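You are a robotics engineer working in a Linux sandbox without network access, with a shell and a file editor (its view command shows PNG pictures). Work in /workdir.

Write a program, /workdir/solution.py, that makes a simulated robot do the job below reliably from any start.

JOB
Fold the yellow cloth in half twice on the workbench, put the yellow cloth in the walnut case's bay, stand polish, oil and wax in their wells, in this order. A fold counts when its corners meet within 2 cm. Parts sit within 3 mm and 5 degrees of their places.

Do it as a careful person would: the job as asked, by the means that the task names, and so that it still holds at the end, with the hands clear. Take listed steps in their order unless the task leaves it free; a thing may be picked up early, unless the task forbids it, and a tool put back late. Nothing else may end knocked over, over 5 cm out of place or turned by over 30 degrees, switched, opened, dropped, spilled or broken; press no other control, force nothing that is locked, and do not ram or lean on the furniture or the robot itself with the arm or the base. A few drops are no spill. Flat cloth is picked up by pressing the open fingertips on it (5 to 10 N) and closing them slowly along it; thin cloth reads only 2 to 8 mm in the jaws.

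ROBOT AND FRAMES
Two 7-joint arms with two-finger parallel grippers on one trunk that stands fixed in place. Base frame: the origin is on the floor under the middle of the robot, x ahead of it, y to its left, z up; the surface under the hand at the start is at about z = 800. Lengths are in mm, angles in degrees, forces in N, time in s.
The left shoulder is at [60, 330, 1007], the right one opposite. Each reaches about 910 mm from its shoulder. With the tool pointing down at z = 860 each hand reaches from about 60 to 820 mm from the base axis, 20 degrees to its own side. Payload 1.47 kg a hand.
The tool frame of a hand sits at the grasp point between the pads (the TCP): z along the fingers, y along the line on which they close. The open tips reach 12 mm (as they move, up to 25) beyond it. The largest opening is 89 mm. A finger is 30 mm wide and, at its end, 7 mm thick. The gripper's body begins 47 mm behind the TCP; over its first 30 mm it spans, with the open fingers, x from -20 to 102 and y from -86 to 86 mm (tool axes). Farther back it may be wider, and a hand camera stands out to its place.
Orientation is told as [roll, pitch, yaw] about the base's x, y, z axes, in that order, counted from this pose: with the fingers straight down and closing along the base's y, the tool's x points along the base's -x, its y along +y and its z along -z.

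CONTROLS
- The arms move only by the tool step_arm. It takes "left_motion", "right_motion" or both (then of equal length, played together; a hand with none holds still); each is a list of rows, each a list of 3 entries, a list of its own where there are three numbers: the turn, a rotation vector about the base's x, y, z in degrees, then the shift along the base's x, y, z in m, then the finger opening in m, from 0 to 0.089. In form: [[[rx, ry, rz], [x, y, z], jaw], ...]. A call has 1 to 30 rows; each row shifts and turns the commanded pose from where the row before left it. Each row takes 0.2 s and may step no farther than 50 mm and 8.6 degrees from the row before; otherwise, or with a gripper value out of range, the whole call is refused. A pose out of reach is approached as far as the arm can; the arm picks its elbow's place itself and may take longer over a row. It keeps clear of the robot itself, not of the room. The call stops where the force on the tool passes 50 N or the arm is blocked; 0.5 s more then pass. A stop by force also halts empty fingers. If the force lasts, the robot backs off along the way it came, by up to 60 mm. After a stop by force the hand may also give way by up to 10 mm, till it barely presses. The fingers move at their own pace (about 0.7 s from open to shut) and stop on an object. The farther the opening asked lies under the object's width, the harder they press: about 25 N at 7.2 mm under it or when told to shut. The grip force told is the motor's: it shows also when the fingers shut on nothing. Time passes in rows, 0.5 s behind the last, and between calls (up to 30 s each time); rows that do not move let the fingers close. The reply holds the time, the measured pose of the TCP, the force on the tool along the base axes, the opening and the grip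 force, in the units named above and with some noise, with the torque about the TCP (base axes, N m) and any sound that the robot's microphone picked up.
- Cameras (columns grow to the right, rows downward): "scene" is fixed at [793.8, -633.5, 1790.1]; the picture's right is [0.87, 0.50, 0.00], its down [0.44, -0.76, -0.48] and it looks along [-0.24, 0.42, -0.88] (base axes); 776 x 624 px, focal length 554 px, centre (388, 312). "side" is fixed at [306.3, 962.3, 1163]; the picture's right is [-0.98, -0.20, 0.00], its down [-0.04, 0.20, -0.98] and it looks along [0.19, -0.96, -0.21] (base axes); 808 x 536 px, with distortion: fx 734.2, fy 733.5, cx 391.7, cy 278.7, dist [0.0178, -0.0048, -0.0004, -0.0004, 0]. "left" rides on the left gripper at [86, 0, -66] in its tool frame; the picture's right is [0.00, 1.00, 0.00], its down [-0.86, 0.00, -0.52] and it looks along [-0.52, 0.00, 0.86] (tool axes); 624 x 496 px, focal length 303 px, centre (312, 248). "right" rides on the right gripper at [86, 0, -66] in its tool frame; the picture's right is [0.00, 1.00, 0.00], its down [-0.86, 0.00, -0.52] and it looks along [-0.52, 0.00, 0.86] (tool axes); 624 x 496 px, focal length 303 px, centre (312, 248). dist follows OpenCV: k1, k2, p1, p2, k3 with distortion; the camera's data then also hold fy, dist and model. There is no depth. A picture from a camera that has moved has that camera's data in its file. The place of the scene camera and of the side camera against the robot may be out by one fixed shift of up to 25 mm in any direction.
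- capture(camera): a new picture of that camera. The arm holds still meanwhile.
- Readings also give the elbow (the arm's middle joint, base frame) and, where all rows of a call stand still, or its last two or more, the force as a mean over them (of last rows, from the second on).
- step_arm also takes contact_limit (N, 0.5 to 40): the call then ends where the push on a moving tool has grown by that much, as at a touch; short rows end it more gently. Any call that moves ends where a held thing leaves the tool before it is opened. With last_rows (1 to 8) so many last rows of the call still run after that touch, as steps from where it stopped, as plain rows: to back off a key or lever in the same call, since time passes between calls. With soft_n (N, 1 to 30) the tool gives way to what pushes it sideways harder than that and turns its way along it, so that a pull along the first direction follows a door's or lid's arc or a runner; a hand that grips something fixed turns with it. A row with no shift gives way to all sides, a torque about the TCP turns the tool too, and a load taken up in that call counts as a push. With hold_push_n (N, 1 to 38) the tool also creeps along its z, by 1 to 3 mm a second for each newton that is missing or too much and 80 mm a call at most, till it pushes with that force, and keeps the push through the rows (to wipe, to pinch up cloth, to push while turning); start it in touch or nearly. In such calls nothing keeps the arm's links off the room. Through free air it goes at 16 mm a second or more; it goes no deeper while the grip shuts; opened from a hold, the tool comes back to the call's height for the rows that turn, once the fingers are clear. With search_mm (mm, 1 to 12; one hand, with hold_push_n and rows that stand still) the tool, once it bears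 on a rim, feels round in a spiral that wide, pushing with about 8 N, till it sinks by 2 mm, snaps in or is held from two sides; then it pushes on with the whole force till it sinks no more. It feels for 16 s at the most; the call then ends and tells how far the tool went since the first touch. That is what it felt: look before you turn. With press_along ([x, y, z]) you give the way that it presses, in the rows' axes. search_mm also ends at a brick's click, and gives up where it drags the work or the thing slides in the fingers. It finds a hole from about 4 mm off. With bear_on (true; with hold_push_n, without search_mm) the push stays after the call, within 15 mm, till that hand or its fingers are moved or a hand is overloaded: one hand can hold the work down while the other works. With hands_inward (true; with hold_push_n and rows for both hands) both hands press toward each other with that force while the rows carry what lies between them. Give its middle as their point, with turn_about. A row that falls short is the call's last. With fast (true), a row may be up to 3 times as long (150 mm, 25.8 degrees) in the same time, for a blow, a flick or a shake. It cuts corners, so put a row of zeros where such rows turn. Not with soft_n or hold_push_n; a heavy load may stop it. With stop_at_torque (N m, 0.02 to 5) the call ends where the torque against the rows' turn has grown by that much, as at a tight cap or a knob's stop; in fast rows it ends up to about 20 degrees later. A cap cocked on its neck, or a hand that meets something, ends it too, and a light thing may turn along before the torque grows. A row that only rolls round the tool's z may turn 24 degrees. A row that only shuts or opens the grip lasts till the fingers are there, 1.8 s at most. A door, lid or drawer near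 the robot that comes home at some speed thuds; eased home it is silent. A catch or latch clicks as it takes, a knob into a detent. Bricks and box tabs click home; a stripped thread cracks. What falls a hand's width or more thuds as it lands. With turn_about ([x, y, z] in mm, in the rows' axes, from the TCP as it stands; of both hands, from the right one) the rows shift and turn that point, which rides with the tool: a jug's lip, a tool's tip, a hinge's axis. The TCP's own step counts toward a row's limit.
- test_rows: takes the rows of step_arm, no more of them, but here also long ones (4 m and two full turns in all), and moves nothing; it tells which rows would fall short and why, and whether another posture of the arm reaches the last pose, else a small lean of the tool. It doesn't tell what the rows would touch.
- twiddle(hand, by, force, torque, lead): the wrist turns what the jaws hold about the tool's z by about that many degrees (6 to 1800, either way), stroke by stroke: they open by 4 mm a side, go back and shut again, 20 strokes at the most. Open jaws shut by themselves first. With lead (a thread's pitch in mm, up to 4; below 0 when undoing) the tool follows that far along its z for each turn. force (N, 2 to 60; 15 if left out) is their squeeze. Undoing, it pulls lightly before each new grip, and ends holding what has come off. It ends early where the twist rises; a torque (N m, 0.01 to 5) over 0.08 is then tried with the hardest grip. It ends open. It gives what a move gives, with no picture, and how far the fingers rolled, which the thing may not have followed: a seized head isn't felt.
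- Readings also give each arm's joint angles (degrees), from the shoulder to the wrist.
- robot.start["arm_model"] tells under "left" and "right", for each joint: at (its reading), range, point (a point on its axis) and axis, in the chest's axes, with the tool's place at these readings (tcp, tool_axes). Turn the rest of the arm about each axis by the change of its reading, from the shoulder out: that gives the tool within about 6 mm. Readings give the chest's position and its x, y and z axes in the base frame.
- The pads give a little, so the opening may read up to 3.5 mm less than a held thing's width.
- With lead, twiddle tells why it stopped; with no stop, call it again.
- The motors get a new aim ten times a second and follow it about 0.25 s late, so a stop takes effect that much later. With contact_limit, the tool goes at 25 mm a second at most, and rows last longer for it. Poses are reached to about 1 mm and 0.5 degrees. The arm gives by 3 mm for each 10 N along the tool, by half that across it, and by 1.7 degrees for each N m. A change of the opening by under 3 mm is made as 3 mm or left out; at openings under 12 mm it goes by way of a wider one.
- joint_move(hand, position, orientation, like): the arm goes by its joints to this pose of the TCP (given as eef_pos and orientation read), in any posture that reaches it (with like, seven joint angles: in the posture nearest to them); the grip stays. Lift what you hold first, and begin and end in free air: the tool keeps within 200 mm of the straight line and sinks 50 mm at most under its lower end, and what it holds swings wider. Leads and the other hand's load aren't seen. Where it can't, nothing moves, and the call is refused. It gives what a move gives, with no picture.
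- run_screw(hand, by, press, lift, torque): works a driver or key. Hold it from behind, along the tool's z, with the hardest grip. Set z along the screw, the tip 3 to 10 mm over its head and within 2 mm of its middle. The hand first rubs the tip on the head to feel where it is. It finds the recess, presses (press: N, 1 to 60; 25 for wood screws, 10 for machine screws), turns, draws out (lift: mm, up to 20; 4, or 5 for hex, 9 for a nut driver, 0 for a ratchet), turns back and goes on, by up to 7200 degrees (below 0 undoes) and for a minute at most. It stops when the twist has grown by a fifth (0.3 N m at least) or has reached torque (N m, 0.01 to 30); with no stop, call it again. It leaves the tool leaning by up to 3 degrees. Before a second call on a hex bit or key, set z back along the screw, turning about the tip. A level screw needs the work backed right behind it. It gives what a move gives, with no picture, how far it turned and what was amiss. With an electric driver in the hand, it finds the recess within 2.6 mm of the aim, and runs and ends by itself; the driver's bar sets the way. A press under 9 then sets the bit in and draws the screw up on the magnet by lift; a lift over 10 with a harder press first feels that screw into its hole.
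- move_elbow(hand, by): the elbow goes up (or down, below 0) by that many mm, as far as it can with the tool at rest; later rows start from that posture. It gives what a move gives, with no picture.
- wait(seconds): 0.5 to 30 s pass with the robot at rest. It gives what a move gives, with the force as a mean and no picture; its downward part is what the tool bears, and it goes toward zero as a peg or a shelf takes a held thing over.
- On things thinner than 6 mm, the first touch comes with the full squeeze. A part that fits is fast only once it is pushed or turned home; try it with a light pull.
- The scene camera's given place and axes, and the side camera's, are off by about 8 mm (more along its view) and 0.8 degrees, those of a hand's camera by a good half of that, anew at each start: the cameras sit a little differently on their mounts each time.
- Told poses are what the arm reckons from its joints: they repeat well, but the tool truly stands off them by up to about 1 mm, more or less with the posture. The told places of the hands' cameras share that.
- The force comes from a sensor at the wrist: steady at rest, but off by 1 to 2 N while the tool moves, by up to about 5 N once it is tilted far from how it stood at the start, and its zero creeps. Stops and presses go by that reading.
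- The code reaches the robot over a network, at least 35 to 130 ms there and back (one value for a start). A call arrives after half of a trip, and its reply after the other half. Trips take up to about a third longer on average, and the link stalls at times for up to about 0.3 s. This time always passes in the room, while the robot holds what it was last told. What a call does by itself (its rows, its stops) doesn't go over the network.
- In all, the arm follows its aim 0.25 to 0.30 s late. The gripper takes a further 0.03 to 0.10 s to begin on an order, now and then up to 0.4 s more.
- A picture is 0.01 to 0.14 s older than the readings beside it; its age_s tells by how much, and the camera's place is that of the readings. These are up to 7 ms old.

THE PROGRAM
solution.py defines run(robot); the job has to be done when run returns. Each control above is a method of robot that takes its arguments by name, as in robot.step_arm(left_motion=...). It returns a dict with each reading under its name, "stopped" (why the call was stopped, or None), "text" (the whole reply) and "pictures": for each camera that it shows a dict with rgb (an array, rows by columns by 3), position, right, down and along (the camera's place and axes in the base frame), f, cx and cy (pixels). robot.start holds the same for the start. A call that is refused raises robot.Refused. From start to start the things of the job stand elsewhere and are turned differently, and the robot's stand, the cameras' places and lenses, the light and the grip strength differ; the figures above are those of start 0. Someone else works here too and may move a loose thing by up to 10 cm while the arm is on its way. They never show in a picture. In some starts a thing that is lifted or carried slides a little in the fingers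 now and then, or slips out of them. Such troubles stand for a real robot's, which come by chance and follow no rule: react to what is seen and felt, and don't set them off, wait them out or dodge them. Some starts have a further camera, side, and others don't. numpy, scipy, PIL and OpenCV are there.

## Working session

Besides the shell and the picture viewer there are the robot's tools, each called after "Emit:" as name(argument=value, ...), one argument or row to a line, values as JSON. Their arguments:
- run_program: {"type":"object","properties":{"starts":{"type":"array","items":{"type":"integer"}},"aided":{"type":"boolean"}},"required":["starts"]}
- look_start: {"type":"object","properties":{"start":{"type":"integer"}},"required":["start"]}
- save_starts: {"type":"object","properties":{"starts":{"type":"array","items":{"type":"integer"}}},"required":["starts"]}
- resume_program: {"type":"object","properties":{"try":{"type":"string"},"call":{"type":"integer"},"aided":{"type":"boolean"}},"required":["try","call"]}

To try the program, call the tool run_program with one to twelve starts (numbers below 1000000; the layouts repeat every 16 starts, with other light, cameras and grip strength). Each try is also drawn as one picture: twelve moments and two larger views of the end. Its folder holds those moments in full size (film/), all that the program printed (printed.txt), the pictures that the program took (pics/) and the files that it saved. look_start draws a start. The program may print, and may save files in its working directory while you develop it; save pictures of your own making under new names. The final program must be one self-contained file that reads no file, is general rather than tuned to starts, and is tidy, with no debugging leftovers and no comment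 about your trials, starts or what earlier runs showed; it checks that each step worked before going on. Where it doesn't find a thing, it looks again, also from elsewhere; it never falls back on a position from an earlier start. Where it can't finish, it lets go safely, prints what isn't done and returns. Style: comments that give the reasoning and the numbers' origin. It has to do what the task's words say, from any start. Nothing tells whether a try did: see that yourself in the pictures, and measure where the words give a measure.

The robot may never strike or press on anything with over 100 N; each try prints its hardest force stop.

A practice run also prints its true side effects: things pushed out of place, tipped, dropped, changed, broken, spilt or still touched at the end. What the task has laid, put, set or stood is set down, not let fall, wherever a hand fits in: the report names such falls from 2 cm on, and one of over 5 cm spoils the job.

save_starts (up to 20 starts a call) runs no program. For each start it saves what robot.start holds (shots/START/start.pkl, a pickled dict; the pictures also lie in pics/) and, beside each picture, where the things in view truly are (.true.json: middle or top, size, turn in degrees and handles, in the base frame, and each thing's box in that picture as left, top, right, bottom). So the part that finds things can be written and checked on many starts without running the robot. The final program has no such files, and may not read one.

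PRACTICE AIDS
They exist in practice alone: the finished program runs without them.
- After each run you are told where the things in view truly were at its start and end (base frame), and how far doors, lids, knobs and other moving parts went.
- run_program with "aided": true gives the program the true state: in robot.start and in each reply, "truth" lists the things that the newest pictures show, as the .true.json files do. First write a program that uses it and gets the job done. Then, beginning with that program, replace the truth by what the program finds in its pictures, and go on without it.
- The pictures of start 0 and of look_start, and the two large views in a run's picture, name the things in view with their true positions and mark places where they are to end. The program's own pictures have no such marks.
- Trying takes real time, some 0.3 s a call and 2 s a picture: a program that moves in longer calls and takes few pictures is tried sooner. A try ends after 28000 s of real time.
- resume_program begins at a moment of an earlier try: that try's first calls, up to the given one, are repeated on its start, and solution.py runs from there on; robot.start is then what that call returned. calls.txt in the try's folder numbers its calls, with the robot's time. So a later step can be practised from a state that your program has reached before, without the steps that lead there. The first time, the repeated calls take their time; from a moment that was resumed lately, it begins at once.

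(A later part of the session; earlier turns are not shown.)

View /workdir/v/a.png

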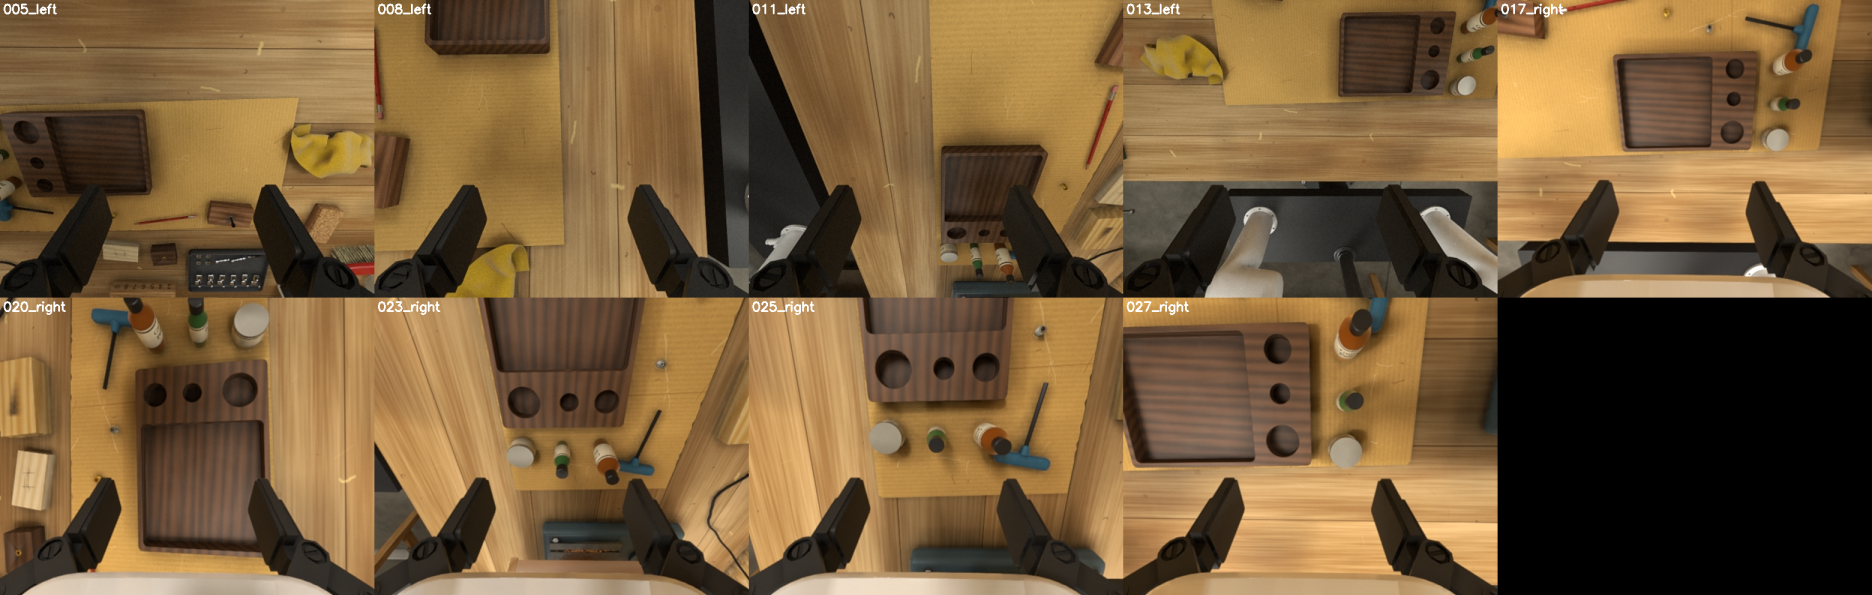

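```bash
cd /workdir && ls && cat parts/a_core.py
```

```text
e1.py
e10.py
e11.py
e12.py
e13.py
e2.py
e3.py
e4.py
e5.py
e6.py
e7.py
e8.py
e9.py
ecommon.py
geo.py
lib.py
log.txt
mk.sh
mont.py
parts
pics
runs
shots
show.sh
solution.py
start0
t1.py
t2.py
t3.py
t4.py
v
import itertools
import re
from collections import namedtuple

import cv2
import numpy as np
from scipy.ndimage import gaussian_filter1d, minimum_filter1d
from scipy.optimize import least_squares
from scipy.spatial.transform import Rotation

HANDS = ("left", "right")
SHOULDER = {"left": np.array([60.0, 330.0, 1007.0]), "right": np.array([60.0, -330.0, 1007.0])}
DOWN = np.diag([-1.0, 1.0, -1.0])   # tool axes at roll = pitch = yaw = 0
UP = np.array([0.0, 0.0, 1.0])
OPEN = 89.0
TIP = 25.0          # the nearly shut fingertips lie this far beyond the TCP
BENCH = 800.0
CASE = (284.0, 200.0)
CASE_TOP = 832.0
CLOTH = 289.0


def vec(*values):
    return np.array(values, float)


def unit(v):
    return v / max(np.linalg.norm(v), 1e-9)


def at(xy, z):
    return vec(xy[0], xy[1], z)


def heading(v):
    return float(np.degrees(np.arctan2(v[1], v[0])))


def direction(degrees):
    return vec(np.cos(np.radians(degrees)), np.sin(np.radians(degrees)))


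def left_of(v):
    return vec(-v[1], v[0])


def wrap(degrees, period=360.0):
    return (degrees + period / 2) % period - period / 2


def euler(roll, pitch, yaw):
    return Rotation.from_euler("xyz", [roll, pitch, yaw], degrees=True).as_matrix() @ DOWN


def turn(rotvec):
    return Rotation.from_rotvec(rotvec, degrees=True).as_matrix()


def turn_between(a, b):
    return Rotation.from_matrix(b @ a.T).as_rotvec(degrees=True)


def stretch(hand, p, axes):
    """Distance from the shoulder to the wrist. By the arm model the wrist lies 247 mm behind
    the TCP and 76 mm beside the tool's axis, and at most 649 mm from the shoulder."""
    back = p - 247 * axes[:, 2] - SHOULDER[hand]
    along = back @ axes[:, 2]
    return np.hypot(along, np.linalg.norm(back - along * axes[:, 2]) - 76)


def leaned(hand, p, axes):
    """The tool's axes, leaned away from the shoulder just enough to keep p in easy reach."""
    out = unit((p - SHOULDER[hand])[:2])
    hinge = vec(out[1], -out[0], 0)
    low, high = 0.0, 70.0
    if stretch(hand, p, axes) <= 630:
        return axes
    for _ in range(10):
        middle = (low + high) / 2
        if stretch(hand, p, turn(hinge * middle) @ axes) > 630:
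            low = middle
        else:
            high = middle
    return turn(hinge * high) @ axes


def azimuth(hand, p):
    return heading(np.asarray(p)[:2] - SHOULDER[hand][:2])


class Arms:
    """Moves the two hands through way points and keeps the newest readings.

    A hand's aim is the array x, y, z, roll, pitch, yaw, jaw. The yaw is not wrapped: the last
    joint's stop lies where the yaw equals the hand's azimuth from its shoulder, so yaws are kept
    between that and a full turn more, and a move never winds through the stop."""
    FIELDS = {"roll": 3, "pitch": 4, "yaw": 5, "jaw": 6}

    def __init__(self, robot):
        self.robot, self.now = robot, robot.start
        self.aim, self.sent, self.left_over = {}, {}, {}
        for hand in HANDS:
            p, (roll, pitch, yaw) = self.position(hand), self.now[hand + "_orientation"]
            joint = self.now[hand + "_joint angles"][6] * (1 if hand == "left" else -1)
            guess = azimuth(hand, p) + 180 + joint
            jaw = 0.0 if self.width(hand) < 12 else min(OPEN, self.width(hand))
            self.aim[hand] = vec(*p, roll, pitch, guess + wrap(yaw - guess), jaw)
            self.sent[hand] = (p, self.axes(hand))

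    def position(self, hand):
        return vec(*self.now[hand + "_eef_pos"])

    def axes(self, hand):
        return euler(*self.now[hand + "_orientation"])

    def force(self, hand):
        return vec(*self.now[hand + "_force"])

    def width(self, hand):
        return self.now[hand + "_gripper_width"]

    def way(self, hand, points):
        aims = [self.aim[hand].copy()]
        for point in points:
            aim = aims[-1].copy()
            if "p" in point:
                aim[:3] = point["p"]
            if "z" in point:
                aim[2] = point["z"]
            for name, index in self.FIELDS.items():
                aim[index] = point.get(name, aim[index])
            aims.append(aim)
        return aims

    @staticmethod
    def pose(hand, aim):
        return aim[:3].copy(), leaned(hand, aim[:3], euler(*aim[3:6]))

    def leg(self, hand, start, a, b, count):
        """Poses and openings of `count` even rows from aim a to aim b; the hand is at `start`."""
        first = self.pose(hand, a)
        shift, twist = start[0] - first[0], turn_between(first[1], start[1])
        steps = []
        for t in np.arange(1, count + 1) / count:
            aim = a + (b - a) * t
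            p, axes = self.pose(hand, aim)
            steps.append((p + shift * (1 - t), turn(twist * (1 - t)) @ axes, aim))
        return steps

    @staticmethod
    def rows(start, steps):
        rows, (p, axes) = [], start
        for q, new, aim in steps:
            rows.append([turn_between(axes, new).tolist(), ((q - p) / 1000).tolist(),
                         float(np.clip(aim[6], 0, OPEN)) / 1000])
            p, axes = q, new
        return rows

    def move(self, plan, pace=48.0, spin=8.4, **options):
        """plan: {hand: [way point, ...]}, the hands' way points being reached together. A way
        point names what changes (p, z, roll, pitch, yaw, jaw) and may set its own pace (mm a row)
        or least number of rows. Returns why the move stopped, or None. `left_over` then holds the
        way points that were not reached."""
        legs = max(len(points) for points in plan.values())
        plan = {hand: list(points) + [{}] * (legs - len(points)) for hand, points in plan.items()}
        aims = {hand: self.way(hand, points) for hand, points in plan.items()}
        steps, ends = {hand: [] for hand in plan}, []
        for k in range(legs):
            count = max(points[k].get("rows", 1) for points in plan.values())
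            longest = min(points[k].get("pace", pace) for points in plan.values())
            starts = {hand: steps[hand][-1][:2] if k else self.sent[hand] for hand in plan}
            while True:
                new = {hand: self.leg(hand, starts[hand], aims[hand][k], aims[hand][k + 1], count)
                       for hand in plan}
                excess = max(max(np.linalg.norm(row[0]) / spin, 1000 * np.linalg.norm(row[1]) / longest)
                             for hand in plan for row in self.rows(starts[hand], new[hand]))
                if excess <= 1.0001:
                    break
                count = max(count + 1, int(count * excess))
            for hand in plan:
                steps[hand] += new[hand]
            ends.append(count + (ends[-1] if ends else 0))
        rows = {hand: self.rows(self.sent[hand], steps[hand]) for hand in plan}
        stopped, done = None, ends[-1]
        for first in range(0, ends[-1], 30):
            self.now = self.robot.step_arm(
                **{hand + "_motion": rows[hand][first:first + 30] for hand in plan}, **options)
            stopped = self.now["stopped"]
            if stopped:
                row = re.search(r"row (\d+)", stopped)
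                done = min(first + int(row.group(1)), ends[-1]) if row else first + 1
                break
        reached = int(np.searchsorted(ends, done))
        self.left_over = {hand: [dict(point, p=aim[:3], **{name: aim[i] for name, i in self.FIELDS.items()})
                                 for point, aim in zip(plan[hand][reached:], aims[hand][reached + 1:])]
                          for hand in plan}
        for hand in plan:
            *self.sent[hand], self.aim[hand] = steps[hand][done - 1]
            # After a stop, or short of a pose, the robot counts on from where the tool is. Under
            # load the tool stands off its order by up to 0.3 mm for each newton.
            slack = 2.0 + 0.5 * np.linalg.norm(self.force(hand))
            astray = np.linalg.norm(self.position(hand) - self.sent[hand][0]) > slack
            askew = np.linalg.norm(turn_between(self.axes(hand), self.sent[hand][1])) > slack * 0.6
            if "hold_push_n" in options and not stopped:
                self.aim[hand][2] = self.sent[hand][0][2] = self.position(hand)[2] - 0.6 * options["hold_push_n"]
            elif stopped or astray or askew:
                self.sent[hand] = (self.position(hand), self.axes(hand))
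                self.aim[hand][:3] = self.position(hand)
        return stopped

    def travel(self, plan):
        """A move through free air that goes on where a hand falls short or loses its load.
        Tells whether the hands arrived."""
        goals = {hand: self.pose(hand, self.way(hand, points)[-1]) for hand, points in plan.items()}
        for _ in range(4):
            stopped = self.move(plan)
            if stopped and "left the tool" not in stopped:
                return False
            if not stopped and all(np.linalg.norm(self.position(hand) - p) < 3.5
                                   and np.linalg.norm(turn_between(self.axes(hand), axes)) < 2.5
                                   for hand, (p, axes) in goals.items()):
                return True
            plan = self.left_over
        return False

    def yaw_for(self, hand, p, yaw, period=180.0, prefer=None):
        """Of the yaws that equal `yaw` up to `period`, the one nearest to `prefer` (the present
        one if not given) among those at least 20 degrees off the last joint's stop."""
        middle = azimuth(hand, p) + 180
        prefer = self.aim[hand][5] if prefer is None else prefer
        options = middle + wrap(yaw - middle, period) + period * np.arange(-2, 3)
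        return float(min(options, key=lambda y: (max(abs(y - middle), 160), abs(y - prefer))))


class View:
    """A picture with its camera; maps between pixels and points of the base frame."""

    def __init__(self, picture, correction=None):
        self.rgb = np.ascontiguousarray(picture["rgb"])
        self.origin = np.array(picture["position"], float)
        self.axes = np.array([picture[k] for k in ("right", "down", "along")], float).T
        self.matrix = np.array([[picture["f"], 0, picture["cx"]],
                                [0, picture.get("fy", picture["f"]), picture["cy"]], [0, 0, 1]], float)
        self.dist = np.array(picture.get("dist", np.zeros(5)), float)
        if correction is not None:
            self.origin = self.origin + self.axes @ correction[:3]
            self.axes = self.axes @ turn(correction[3:6])

    def pixels(self, points):
        local = (np.asarray(points, float) - self.origin) @ self.axes
        depth = np.maximum(local[..., 2], 1e-3)
        x, y = local[..., 0] / depth, local[..., 1] / depth
        k1, k2, p1, p2, k3 = self.dist
        r2 = np.minimum(x * x + y * y, 4.0)
        gain = 1 + r2 * (k1 + r2 * (k2 + r2 * k3))
        x, y = (x * gain + 2 * p1 * x * y + p2 * (r2 + 2 * x * x),
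                y * gain + p1 * (r2 + 2 * y * y) + 2 * p2 * x * y)
        return np.stack([x, y], -1) * np.diag(self.matrix)[:2] + self.matrix[:2, 2]

    def rays(self, pixels):
        flat = cv2.undistortPoints(np.asarray(pixels, float).reshape(-1, 1, 2), self.matrix, self.dist)
        return np.c_[flat[:, 0], np.ones(len(flat))] @ self.axes.T

    def hidden(self):
        """The pixels that a hand's own open fingers and body cover: what is dark and joined to
        the picture's lower rim, and the lowest rows."""
        rows = len(self.rgb)
        dark = (cv2.GaussianBlur(self.rgb, (0, 0), 1.5).max(2) < 0.42 * np.percentile(self.rgb.max(2), 80))
        dark[:rows // 2] = False
        dark[int(0.88 * rows):] = True
        _, labels = cv2.connectedComponents(dark.astype(np.uint8))
        return cv2.dilate((labels == labels[-1, 0]).astype(np.uint8), np.ones((5, 5))) > 0

    def on_plane(self, pixels, z):
        rays = self.rays(pixels)
        return self.origin[:2] + rays[:, :2] * ((z - self.origin[2]) / rays[:, 2])[:, None]


class Grid:
    """A map of a level rectangle, seen from above with x up and y to the left."""

    def __init__(self, centre, half, step=1.0):
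        half = np.broadcast_to(half, 2)
        self.top, self.step = np.asarray(centre, float)[:2] + half, step
        self.shape = tuple((2 * half / step).astype(int) + 1)

    def places(self, cells):
        """Base x, y of (column, row) cells."""
        return self.top - np.asarray(cells, float)[..., ::-1] * self.step

    def cells(self, places):
        return ((self.top - np.asarray(places, float)[..., :2]) / self.step)[..., ::-1]

    def all_places(self):
        return self.places(np.stack(np.meshgrid(np.arange(self.shape[1]), np.arange(self.shape[0])), -1))

    def draw(self, view, z, image=None):
        """The view's picture, or an image of its size, as it falls on the plane at height z."""
        places = self.all_places()
        pixels = view.pixels(np.dstack([places, np.full(self.shape, z)])).astype(np.float32)
        return cv2.remap(view.rgb if image is None else image, pixels[..., 0], pixels[..., 1], cv2.INTER_LINEAR)
```

```bash
cd /workdir && cat parts/b_calib.py parts/c_see.py parts/dev.py
```

```text
def grain(grid, view, z):
    """The fine pattern of a view on the plane z, with light and exposure evened out, and where
    on the grid that pattern is valid."""
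    grey = np.log(view.rgb.mean(2, dtype=np.float32) + 8)
    valid = grid.draw(view, z, (~view.hidden()).astype(np.float32)) > 0.99
    drawn = grid.draw(view, z, grey)
    pattern = cv2.GaussianBlur(drawn, (0, 0), 1.0) - cv2.GaussianBlur(drawn, (0, 0), 6.0)
    return pattern, cv2.erode(valid.astype(np.uint8), np.ones((31, 31)))


def matches(grid, a, b, half=13, reach=22):
    """Places on the grid of specks that two patterns share, as (n, 2, 2). A speck counts only
    if it fits well and nowhere else nearby, which drops wood grain and cardboard ribs."""
    both = a[1] & b[1]
    both[:half + reach] = both[-half - reach:] = both[:, :half + reach] = both[:, -half - reach:] = 0
    specks = cv2.goodFeaturesToTrack(np.clip(a[0], -0.08, 0.08), 150, 0.01, 12, mask=both, blockSize=9)
    found = []
    for x, y in np.reshape([] if specks is None else specks, (-1, 2)).astype(int):
        far = half + reach
        score = cv2.matchTemplate(b[0][y - far:y + far + 1, x - far:x + far + 1],
                                  a[0][y - half:y + half + 1, x - half:x + half + 1], cv2.TM_CCOEFF_NORMED)
        _, best, _, (i, j) = cv2.minMaxLoc(score)
        if best < 0.75 or not (0 < i < 2 * reach and 0 < j < 2 * reach):
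            continue
        near = score[j - 1:j + 2, i - 1:i + 2].astype(float)
        cv2.circle(score, (i, j), 5, -1, -1)
        if score.max() < best - 0.08:
            slope = vec(near[1, 2] - near[1, 0], near[2, 1] - near[0, 1]) / 2
            cross = (near[2, 2] + near[0, 0] - near[0, 2] - near[2, 0]) / 4
            bend = np.array([[near[1, 2] + near[1, 0] - 2 * best, cross], [cross, near[2, 1] + near[0, 1] - 2 * best]])
            peak = np.clip(-np.linalg.pinv(bend) @ slope, -1, 1)
            found.append([[x, y], vec(x + i - reach, y + j - reach) + peak])
    return grid.places(np.reshape(found, (-1, 2, 2)))


def mount_correction(pictures, centre):
    """Shift and turn (camera axes) that make a hand camera's pictures from several poses agree:
    the two rays to one speck have to meet, and those on the bench have to meet at its height."""
    grid, level = Grid(centre, 300), BENCH + 2
    views = [View(picture) for picture in pictures]
    patterns = [grain(grid, view, level) for view in views]
    pairs = []
    for i, j in itertools.combinations(range(len(views)), 2):
        places = matches(grid, patterns[i], patterns[j])
        if len(places):
            points = np.dstack([places, np.full(places.shape[:2], level)])
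            pairs.append((i, j, views[i].pixels(points[:, 0]), views[j].pixels(points[:, 1])))
    if sum(len(pair[2]) for pair in pairs) < 40:
        return np.zeros(6)

    def meeting(correction):
        moved = [View(picture, correction) for picture in pictures]
        gaps, heights = [], []
        for i, j, first, second in pairs:
            a, b = moved[i].rays(first), moved[j].rays(second)
            normal, base = np.cross(a, b), moved[j].origin - moved[i].origin
            size = np.linalg.norm(normal, axis=1)
            gaps.append(normal @ base / size)
            heights.append(moved[i].origin[2] + a[:, 2] * np.sum(np.cross(base, b) * normal, 1) / size ** 2)
        return np.concatenate(gaps), np.concatenate(heights) - level

    def misfit(correction, on_bench):
        gaps, heights = meeting(correction)
        return np.r_[gaps / 0.5, heights[on_bench] / 4, 3 * correction / spread]

    # The mount is off by about 5 mm (more along the view) and half a degree.
    spread = vec(5, 5, 10, 0.5, 0.5, 0.5)
    correction, on_bench = np.zeros(6), []
    for loss in ("soft_l1", "cauchy", "cauchy"):
        correction = least_squares(misfit, correction, loss=loss, x_scale=spread, args=(on_bench,)).x
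        on_bench = np.abs(meeting(correction)[1]) < 9
    return correction


def mask_of(condition, close=0, clean=0):
    mask = condition.astype(np.uint8)
    for size, operation in ((close, cv2.MORPH_CLOSE), (clean, cv2.MORPH_OPEN)):
        if size:
            mask = cv2.morphologyEx(mask, operation, cv2.getStructuringElement(cv2.MORPH_ELLIPSE, (size, size)))
    return mask


def outlines(grid, mask):
    """The outlines of a mask's patches in the base frame, largest first."""
    found = cv2.findContours(mask, cv2.RETR_EXTERNAL, cv2.CHAIN_APPROX_NONE)[0]
    return [grid.places(c[:, 0]) for c in sorted(found, key=cv2.contourArea, reverse=True)]


def area(outline):
    return cv2.contourArea(outline.astype(np.float32))


def rectangle(outline):
    """Middle, direction of the long side, length and width of the tightest rectangle."""
    middle, (length, width), angle = cv2.minAreaRect(outline.astype(np.float32))
    if length < width:
        length, width, angle = width, length, angle + 90
    return vec(*middle), direction(angle), length, width


def log_colours(view):
    return np.log(cv2.GaussianBlur(view.rgb.astype(np.float32), (0, 0), 0.8) + 4)


def woody(view):
    """Pixels of bare bench or cardboard: bright, and far redder than blue, unlike the floor."""
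    red, _, blue = np.moveaxis(log_colours(view), 2, 0)
    return (red - blue > 0.38) & (red > np.percentile(red, 75) - 0.75)


def front_edge(view):
    """The x of the bench's front edge in a view from above that looks back at the robot."""
    grid = Grid((330, view.origin[1]), (260, 110), 2.0)
    wood = grid.draw(view, BENCH, woody(view).astype(np.float32)).mean(1)
    return float(grid.top[0] - grid.step * np.argmax(np.cumsum(wood - 0.4)))


def cloth_outline(view, centre, z=BENCH + 3):
    """The outline of the yellow cloth near `centre`, and whether all of it is in view."""
    red, green, blue = np.moveaxis(log_colours(view), 2, 0)
    # By this index of yellow the cloth lies about 0.65 above wood and 0.5 above cardboard,
    # whatever the brightness; taking off the bench's value removes the camera's colour cast.
    yellow = 3 * green - 2 * red - blue
    wood = woody(view)
    yellow -= np.percentile(yellow[wood], 30) if wood.any() else 0
    grid = Grid(centre, 420)
    drawn = grid.draw(view, z, np.where(green > np.log(35), yellow, 0).astype(np.float32))
    found = outlines(grid, mask_of(drawn > 0.39, close=7, clean=3))
    if not found or area(found[0]) < 5000:
        return None, False
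    clear = cv2.erode((~view.hidden()).astype(np.uint8), np.ones((7, 7)), borderValue=0)
    cells = grid.cells(found[0]).round().astype(int)
    seen = grid.draw(view, z, clear)[cells[:, 1], cells[:, 0]]
    return found[0], bool(seen.all() and 0 < cells.min() and cells.max() < grid.shape[0] - 1)


def case_outline(view):
    """Middle and long direction of the walnut case: the dark brown patch of the right size."""
    red, _, blue = np.moveaxis(log_colours(view), 2, 0)
    wood = woody(view)
    if not wood.any():
        return None
    grid = Grid(view.origin, 600, 2.0)
    dark = (red < np.median(red[wood]) - 0.5) & (red - blue > 0.15) & ~view.hidden()
    # The cleaning cuts off bottles and tools that touch the case in the picture.
    mask = mask_of(grid.draw(view, CASE_TOP - 6, dark.astype(np.float32)) > 0.5, close=5, clean=25)
    for outline in outlines(grid, mask)[:4]:
        middle, along, length, width = rectangle(outline)
        if abs(length - CASE[0]) < 40 and abs(width - CASE[1]) < 35 and area(outline) > 0.7 * CASE[0] * CASE[1]:
            return middle, along
    return None


def evenly(outline):
    """The outline anticlockwise, smoothed, with a point at each millimetre."""
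    if cv2.contourArea(outline.astype(np.float32), oriented=True) < 0:
        outline = outline[::-1]
    smooth = gaussian_filter1d(outline, 1.5, axis=0, mode="wrap")
    closed = np.vstack([smooth, smooth[:1]])
    run = np.r_[0, np.cumsum(np.linalg.norm(np.diff(closed, axis=0), axis=1))]
    return np.stack([np.interp(np.arange(int(run[-1])), run, closed[:, k]) for k in (0, 1)], 1)


def line_through(points):
    """A point and the direction (from first to last) of the best line, and its worst miss."""
    dx, dy, x, y = cv2.fitLine(points.astype(np.float32), cv2.DIST_L1, 0, 0.01, 0.01).ravel()
    along = vec(dx, dy) * (1 if (points[-1] - points[0]) @ vec(dx, dy) > 0 else -1)
    return vec(x, y), along, float(np.abs((points - vec(x, y)) @ left_of(along)).max())


def crossing(a, b):
    turned = a[1] @ left_of(b[1])
    return a[0] + a[1] * ((b[0] - a[0]) @ left_of(b[1])) / (turned if abs(turned) > 1e-3 else 1e-3)


Tip = namedtuple("Tip", "index place inward angle square")


def tips(rim):
    """Where an even outline juts out. `square` (0 to 1) tells how much a tip looks like one of
    the cloth's own corners: a sharp right angle between two straight hems."""
    count = len(rim)
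    before, after = np.roll(rim, 24, 0) - rim, np.roll(rim, -24, 0) - rim
    opening = np.degrees(np.arctan2(after[:, 0] * before[:, 1] - after[:, 1] * before[:, 0],
                                    np.sum(after * before, 1))) % 360
    found = []
    for i in np.flatnonzero((opening == minimum_filter1d(opening, 45, mode="wrap")) & (opening < 145)):
        arms = [line_through(rim[(i + sign * np.arange(6, 42)) % count]) for sign in (1, -1)]
        angle = np.degrees(np.arccos(np.clip(arms[0][1] @ arms[1][1], -1, 1)))
        blunt = np.linalg.norm(crossing(*arms) - rim[i])
        square = np.exp(-((angle - 90) / 16) ** 2 - (max(arms[0][2], arms[1][2]) / 4.5) ** 2
                        - (max(blunt - 2.5, 0) / 5) ** 2)
        found.append(Tip(i, rim[i], unit(unit(before[i]) + unit(after[i])), angle, square))
    return found


def bulge(rim, a, b):
    """How far the outline strays from the chord on its way from tip a to tip b."""
    stretch_of_rim = rim[(a.index + np.arange((b.index - a.index) % len(rim) + 1)) % len(rim)]
    return float(np.abs((stretch_of_rim - a.place) @ left_of(unit(b.place - a.place))).max())


Side = namedtuple("Side", "start end outward wobble blunt")


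def four_sides(rim):
    """The sides of a roughly rectangular outline, anticlockwise. `wobble` is the outline's worst
    miss of a side's middle part; `blunt` is how far it stays off the corners at both ends."""
    middle, along, length, width = rectangle(rim)
    lines = []
    for k in range(4):
        outward = direction(heading(along) + 90 * k)
        depth, span = ((length, width), (width, length))[k % 2]
        ahead, aside = (rim - middle) @ outward, (rim - middle) @ left_of(outward)
        chosen = np.flatnonzero((ahead > depth / 4) & (np.abs(aside) < 0.36 * span))
        if len(chosen) < 10:
            return None
        lines.append(line_through(rim[chosen[np.argsort(aside[chosen])]]))
    corners = [crossing(lines[k - 1], lines[k]) for k in range(4)]
    blunt = [np.linalg.norm(rim - corner, axis=1).min() for corner in corners]
    return [Side(corners[k], corners[(k + 1) % 4], -left_of(lines[k][1]), lines[k][2],
                 (blunt[k], blunt[(k + 1) % 4])) for k in range(4)]

import time as _time
_LOG=open('log.txt','w')
def log(*a):
    print(*[np.round(x,1).tolist() if isinstance(x,np.ndarray) else (round(float(x),2) if isinstance(x,(float,np.floating)) else x) for x in a],file=_LOG,flush=True)
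class Spy:
    def __init__(s,r):
        s.r=r; s.start=r.start; s.Refused=r.Refused; s.T={}; s.n=0; s.note(r.start)
    def note(s,r):
        for x in r.get('truth',[]) or []: s.T[x['name']]=x
    def corners(s): return np.array(s.T['yellow cloth']['own_corners'])
    def __getattr__(s,name):
        f=getattr(s.r,name)
        def call(**kw):
            t=_time.time(); l=f(**kw); s.n+=1; s.note(l)
            if name=='capture':
                c=[x for x in l.get('truth',[]) or [] if x['name']=='yellow cloth']
                log('#%d cap'%s.n,kw['camera'],*([np.array(c[0]['own_corners']).astype(int).tolist(),c[0]['lies_open'],c[0]['top_z']] if c else []))
            elif 'time' in l:
                hs=[h for h in HANDS if h+'_motion' in kw or kw.get('hand')==h] or HANDS
                extra=[x[:150] for x in l['text'].split('\n') if not x.startswith(('left','right','time','chest','stopped'))]
                log('#%d t=%.1f(%.0fs)'%(s.n,l['time'],_time.time()-t),*['%s%s %s F%s w%.1f g%.0f|'%(h[0],l[h+'_eef_pos'],[int(round(v)) for v in l[h+'_orientation']],l[h+'_force'],l[h+'_gripper_width'],l[h+'_grasp_force']) for h in hs],(l['stopped'] or '')[:90],*extra)
            return l
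        return call
```

```bash
cd /workdir && cat t4.py ecommon.py e13.py mk.sh show.sh geo.py mont.py
```

```text
import geo,glob,pickle,time,sys,mont
exec(open('parts/a_core.py').read()+open('parts/b_calib.py').read()+open('parts/c_see.py').read())
np.set_printoptions(suppress=True,linewidth=200,precision=1)
C={}
for d in sorted(glob.glob('runs/015_*')):
    T=pickle.load(open(d+'/T.pkl','rb')); c=T['walnut case']['centre']
    for h,cen,n in (('left',(500,150),4),('right',(c[0],c[1]-80),5)):
        P=[geo.load_pic(f) for f in sorted(glob.glob(d+'/pics/*%s.png'%h))[-n:]]
        k=C[d,h]=mount_correction(P,cen)
        if h=='left':
            v=View(P[-1],k); o,full=cloth_outline(v,(500,150)); print(d,k,'x0',front_edge(v),T['workbench']['top'][0]-260,'cloth',o.mean(0),area(o),full)
        else:
            r=case_outline(View(P[0],k)); print('    ',k,r[0]-c[:2],round(wrap(heading(r[1])-T['walnut case']['yaw'],180),1))
pickle.dump(C,open('v/calib.pkl','wb'))
ims=[]
import json,os
for f in sorted(glob.glob('runs/004_*/pics/*left.png')):
    if os.path.basename(f).startswith('000'): continue
    v=View(geo.load_pic(f)); o,full=cloth_outline(v,v.origin)
    if o is None: print('none',f); continue
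    G=Grid(rectangle(o)[0],230); im=G.draw(v,803)[:,:,::-1].copy(); rim=evenly(o)
    cv2.polylines(im,[G.cells(rim).astype(np.int32)],True,(0,0,255) if not full else (0,255,0),1)
    for t in tips(rim):
        q=G.cells(t.place).astype(int); cv2.circle(im,tuple(q),3,(255,0,0),-1); cv2.putText(im,'%d/%.1f'%(t.angle,t.square),tuple(q+[-25,-8]),0,0.6,(255,0,0),2)
    ims.append(im)
mont.mont(ims,8,'v/a.png',0.52)
def yellowness(rgb):
    L=np.log(cv2.GaussianBlur(rgb.astype(np.float32),(0,0),0.8)+4)
    f=3*L[...,1]-L[...,2]-2*L[...,0]
    return np.where(rgb[...,1]>35,f,0).astype(np.float32)
def cam_pose(target,height,yaw,pitch):
    # TCP pose such that the camera is straight above target
    return at(target,BENCH+height)-euler(0,pitch,yaw)@vec(86,0,-66)
def look(g,hand,c,height=500,name=None,others={}):
    yaw=g.yaw_for(hand,c,0,90,)
    g.move({hand:[dict(p=cam_pose(c,height,yaw,17),yaw=yaw,pitch=17,roll=0,jaw=OPEN)],**others})
    v=View(g.robot.capture(camera=hand)['pictures'][hand])
    G=Grid(c,320); f=G.draw(v,803,yellowness(v.rgb))
    m=cv2.morphologyEx((f>0.33).astype(np.uint8),cv2.MORPH_CLOSE,np.ones((7,7)))
    cs=cv2.findContours(m,cv2.RETR_EXTERNAL,cv2.CHAIN_APPROX_NONE)[0]
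    k=max(cs,key=cv2.contourArea)
    if name:
        im=G.draw(v,803)[:,:,::-1].copy()
        for i,q in enumerate(g.robot.corners()): cv2.putText(im,str(i),tuple(G.cells(q).astype(int)+[3,-3]),0,0.6,(255,0,0),2); cv2.circle(im,tuple(G.cells(q).astype(int)),2,(255,0,0),-1)
        cv2.imwrite(name+'.png',im)
    return G.places(k[:,0])
def inward(o,v):
    n=o[np.linalg.norm(o-v,axis=1)<45]; return unit(n.mean(0)-v)
def pinch(g,spots,w=40,inset=18):
    P={h:v+d*inset for h,(v,d) in spots.items()}
    g.move({h:[dict(p=at(P[h],900),yaw=g.yaw_for(h,P[h],heading(spots[h][1])+90,prefer=azimuth(h,P[h])+180),pitch=0,jaw=w),dict(z=842)] for h in spots})
    for h in spots:
        g.move({h:[dict(z=815,pace=5)]},contact_limit=4)
    g.move({h:[dict(z=max(g.aim[h][2]-2.5,822)),dict(jaw=0,rows=6),dict(rows=1)] for h in spots})
def pinch2(g,spots,w=50,inset=22,press=3.0):
    P={h:v+d*inset for h,(v,d) in spots.items()}
    g.move({h:[dict(p=at(P[h],880),yaw=g.yaw_for(h,P[h],heading(spots[h][1])+90,prefer=azimuth(h,P[h])+180),pitch=0,roll=0,jaw=w),dict(z=838)] for h in spots})
    for h in spots:
        g.move({h:[dict(z=815,pace=3)]},contact_limit=4)
    g.move({h:[dict(z=g.aim[h][2]-press),dict(rows=1)] for h in spots})
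    g.move({h:[dict(jaw=14,rows=3)] for h in spots})
    g.move({h:[dict(jaw=0)] for h in spots})
    g.move({h:[dict(z=g.aim[h][2]+8)] for h in spots})
def side(g,hand,target,yaw,dist=170,pitch=-25):
    R=euler(0,pitch,yaw); along=R@vec(-0.52,0,0.86)
    return dict(p=target-along*dist-R@vec(86,0,-66),yaw=yaw,pitch=pitch,roll=0,jaw=OPEN)
def arc(a,b,z0,z1,top,n=6):
    out=[]
    for t in np.arange(1,n+1)/n:
        s=(1-np.cos(np.pi*t))/2*0.5+t*0.5
        out.append(dict(p=at(a+(b-a)*s,z0+(z1-z0)*t+top*np.sin(np.pi*t)),pace=32))
    return out
def report(g):
    C=g.robot.corners(); log('  dist',*[(i,j,int(np.linalg.norm(C[i]-C[j]))) for i in range(4) for j in range(i) if np.linalg.norm(C[i]-C[j])<100])
def pinch3(g,P,yaws,w=44,press=3.0,pitch=0):
    g.move({h:[dict(p=at(P[h],880),yaw=yaws[h],pitch=pitch,roll=0,jaw=w),dict(z=838)] for h in P})
    for h in P:
        g.move({h:[dict(z=815,pace=3)]},contact_limit=4)
    g.move({h:[dict(z=g.aim[h][2]-press),dict(rows=1)] for h in P})
    g.move({h:[dict(jaw=0,rows=4,z=g.aim[h][2]+0.4)] for h in P})
    g.move({h:[dict(z=g.aim[h][2]+8)] for h in P})
def eye(target,distance,yaw,pitch):
    axes=euler(0,pitch,yaw)
    sight=axes@vec(-np.sin(np.radians(17)),0,np.cos(np.radians(17)))
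    return dict(p=target-sight*distance-axes@vec(86,0,-66),yaw=yaw,pitch=pitch,roll=0,jaw=OPEN)
def run(robot):
    robot=Spy(robot); g=Arms(robot); T=robot.T
    p=g.position('right')
    g.move({'right':[dict(p=vec(min(p[0],330),p[1],1100)),dict(p=vec(330,-330,1100),yaw=270)]})
    t=vec(500,150,800)
    for dist,yaw,pitch in ((400,0,10),(330,90,35),(330,270,0),(550,180,17)):
        g.move({'left':[eye(t,dist,yaw,pitch)]}); robot.capture(camera='left')
    c=vec(*T['walnut case']['centre']); w=vec(c[0],c[1]-100,830)
    g.move({'left':[dict(p=vec(350,400,1100),pitch=0)]})
    for tt,dist,yaw,pitch in ((vec(c[0],c[1],830),380,180,17),(w,280,90,35),(w,280,270,0),(w-vec(0,45,0),260,270,17),(w-vec(0,45,0),260,180,17)):
        g.move({'right':[eye(tt,dist,yaw,pitch)]}); robot.capture(camera='right')
    import pickle; pickle.dump(T,open('T.pkl','wb'))
mk () 
{ 
    ( cat parts/a_core.py parts/dev.py ecommon.py;
    echo "$2";
    cat $1 ) > solution.py
}
mk "$@"
#!/bin/bash
# show.sh try : compact log
sed 's/stopped in row//; s/the force on the tool.*/touch/' runs/$1/log.txt | cut -c1-${2:-190}
import numpy as np, cv2, json, pickle, glob
def load_pic(path):
    d=json.load(open(path[:-4]+'.json')); d={k:(np.array(v) if isinstance(v,list) else v) for k,v in d.items()}
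    d['rgb']=cv2.imread(path)[:,:,::-1].copy(); return d
def project(p,P):
    P=np.asarray(P,float)-p['position']
    z=P@p['along']; x=P@p['right']/z; y=P@p['down']/z
    if 'dist' in p:
        k1,k2,p1,p2,k3=p['dist']; r2=x*x+y*y; g=1+k1*r2+k2*r2**2+k3*r2**3
        x,y=x*g+2*p1*x*y+p2*(r2+2*x*x), y*g+p1*(r2+2*y*y)+2*p2*x*y
    u=np.stack([p['cx']+p['f']*x,p['cy']+p.get('fy',p['f'])*y],-1)
    u[z<=0]=-1e4
    return u
def ortho(p,x0,x1,y0,y1,z=800,res=1.0):
    # picture up = +x, left = +y
    xs=np.arange(x1,x0,-res); ys=np.arange(y1,y0,-res)
    X,Y=np.meshgrid(xs,ys,indexing='ij')
    u=project(p,np.stack([X,Y,np.full_like(X,z)],-1)).astype(np.float32)
    return cv2.remap(p['rgb'][:,:,::-1].copy(),u[...,0],u[...,1],cv2.INTER_CUBIC)
def truth(s):
    T={}
    for f in glob.glob(f'shots/{s}/pics/*.true.json'):
        for t in json.load(open(f))['things']: T[t['name']]=t
    return T
def start(s): return pickle.load(open(f'shots/{s}/start.pkl','rb'))
import sys,cv2,numpy as np
def mont(ims,cols,out,scale=1.0,labels=None):
    h=max(i.shape[0] for i in ims); w=max(i.shape[1] for i in ims)
    rows=(len(ims)+cols-1)//cols
    M=np.zeros((rows*h,cols*w,3),np.uint8)
    for k,i in enumerate(ims):
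        if i.ndim==2: i=cv2.cvtColor(i,cv2.COLOR_GRAY2BGR)
        i=i.copy()
        if labels: cv2.putText(i,str(labels[k]),(5,22),0,0.7,(255,255,255),2)
        M[k//cols*h:k//cols*h+i.shape[0],k%cols*w:k%cols*w+i.shape[1]]=i
    if scale!=1: M=cv2.resize(M,None,fx=scale,fy=scale,interpolation=cv2.INTER_AREA if scale<1 else cv2.INTER_CUBIC)
    cv2.imwrite(out,M)
if __name__=='__main__':
    out=sys.argv[1]; cols=int(sys.argv[2]); sc=float(sys.argv[3]); fs=sys.argv[4:]
    mont([cv2.imread(f) for f in fs],cols,out,sc,[f.split('/')[-1][:-4] for f in fs])
```

```bash
cd /workdir && ls runs/015_start4/pics; python3 mont.py v/a.png 4 0.6 $(for s in 4 9 16 21 28 35; do ls runs/015_start$s/pics/*left.png | tail -1; ls runs/015_start$s/pics/*right.png | tail -5 | head -1; done)
```

```text
000_left.json
000_left.png
000_right.json
000_right.png
000_scene.json
000_scene.png
000_side.json
000_side.png
005_left.json
005_left.png
008_left.json
008_left.png
011_left.json
011_left.png
013_left.json
013_left.png
017_right.json
017_right.png
020_right.json
020_right.png
023_right.json
023_right.png
025_right.json
025_right.png
027_right.json
027_right.png
```

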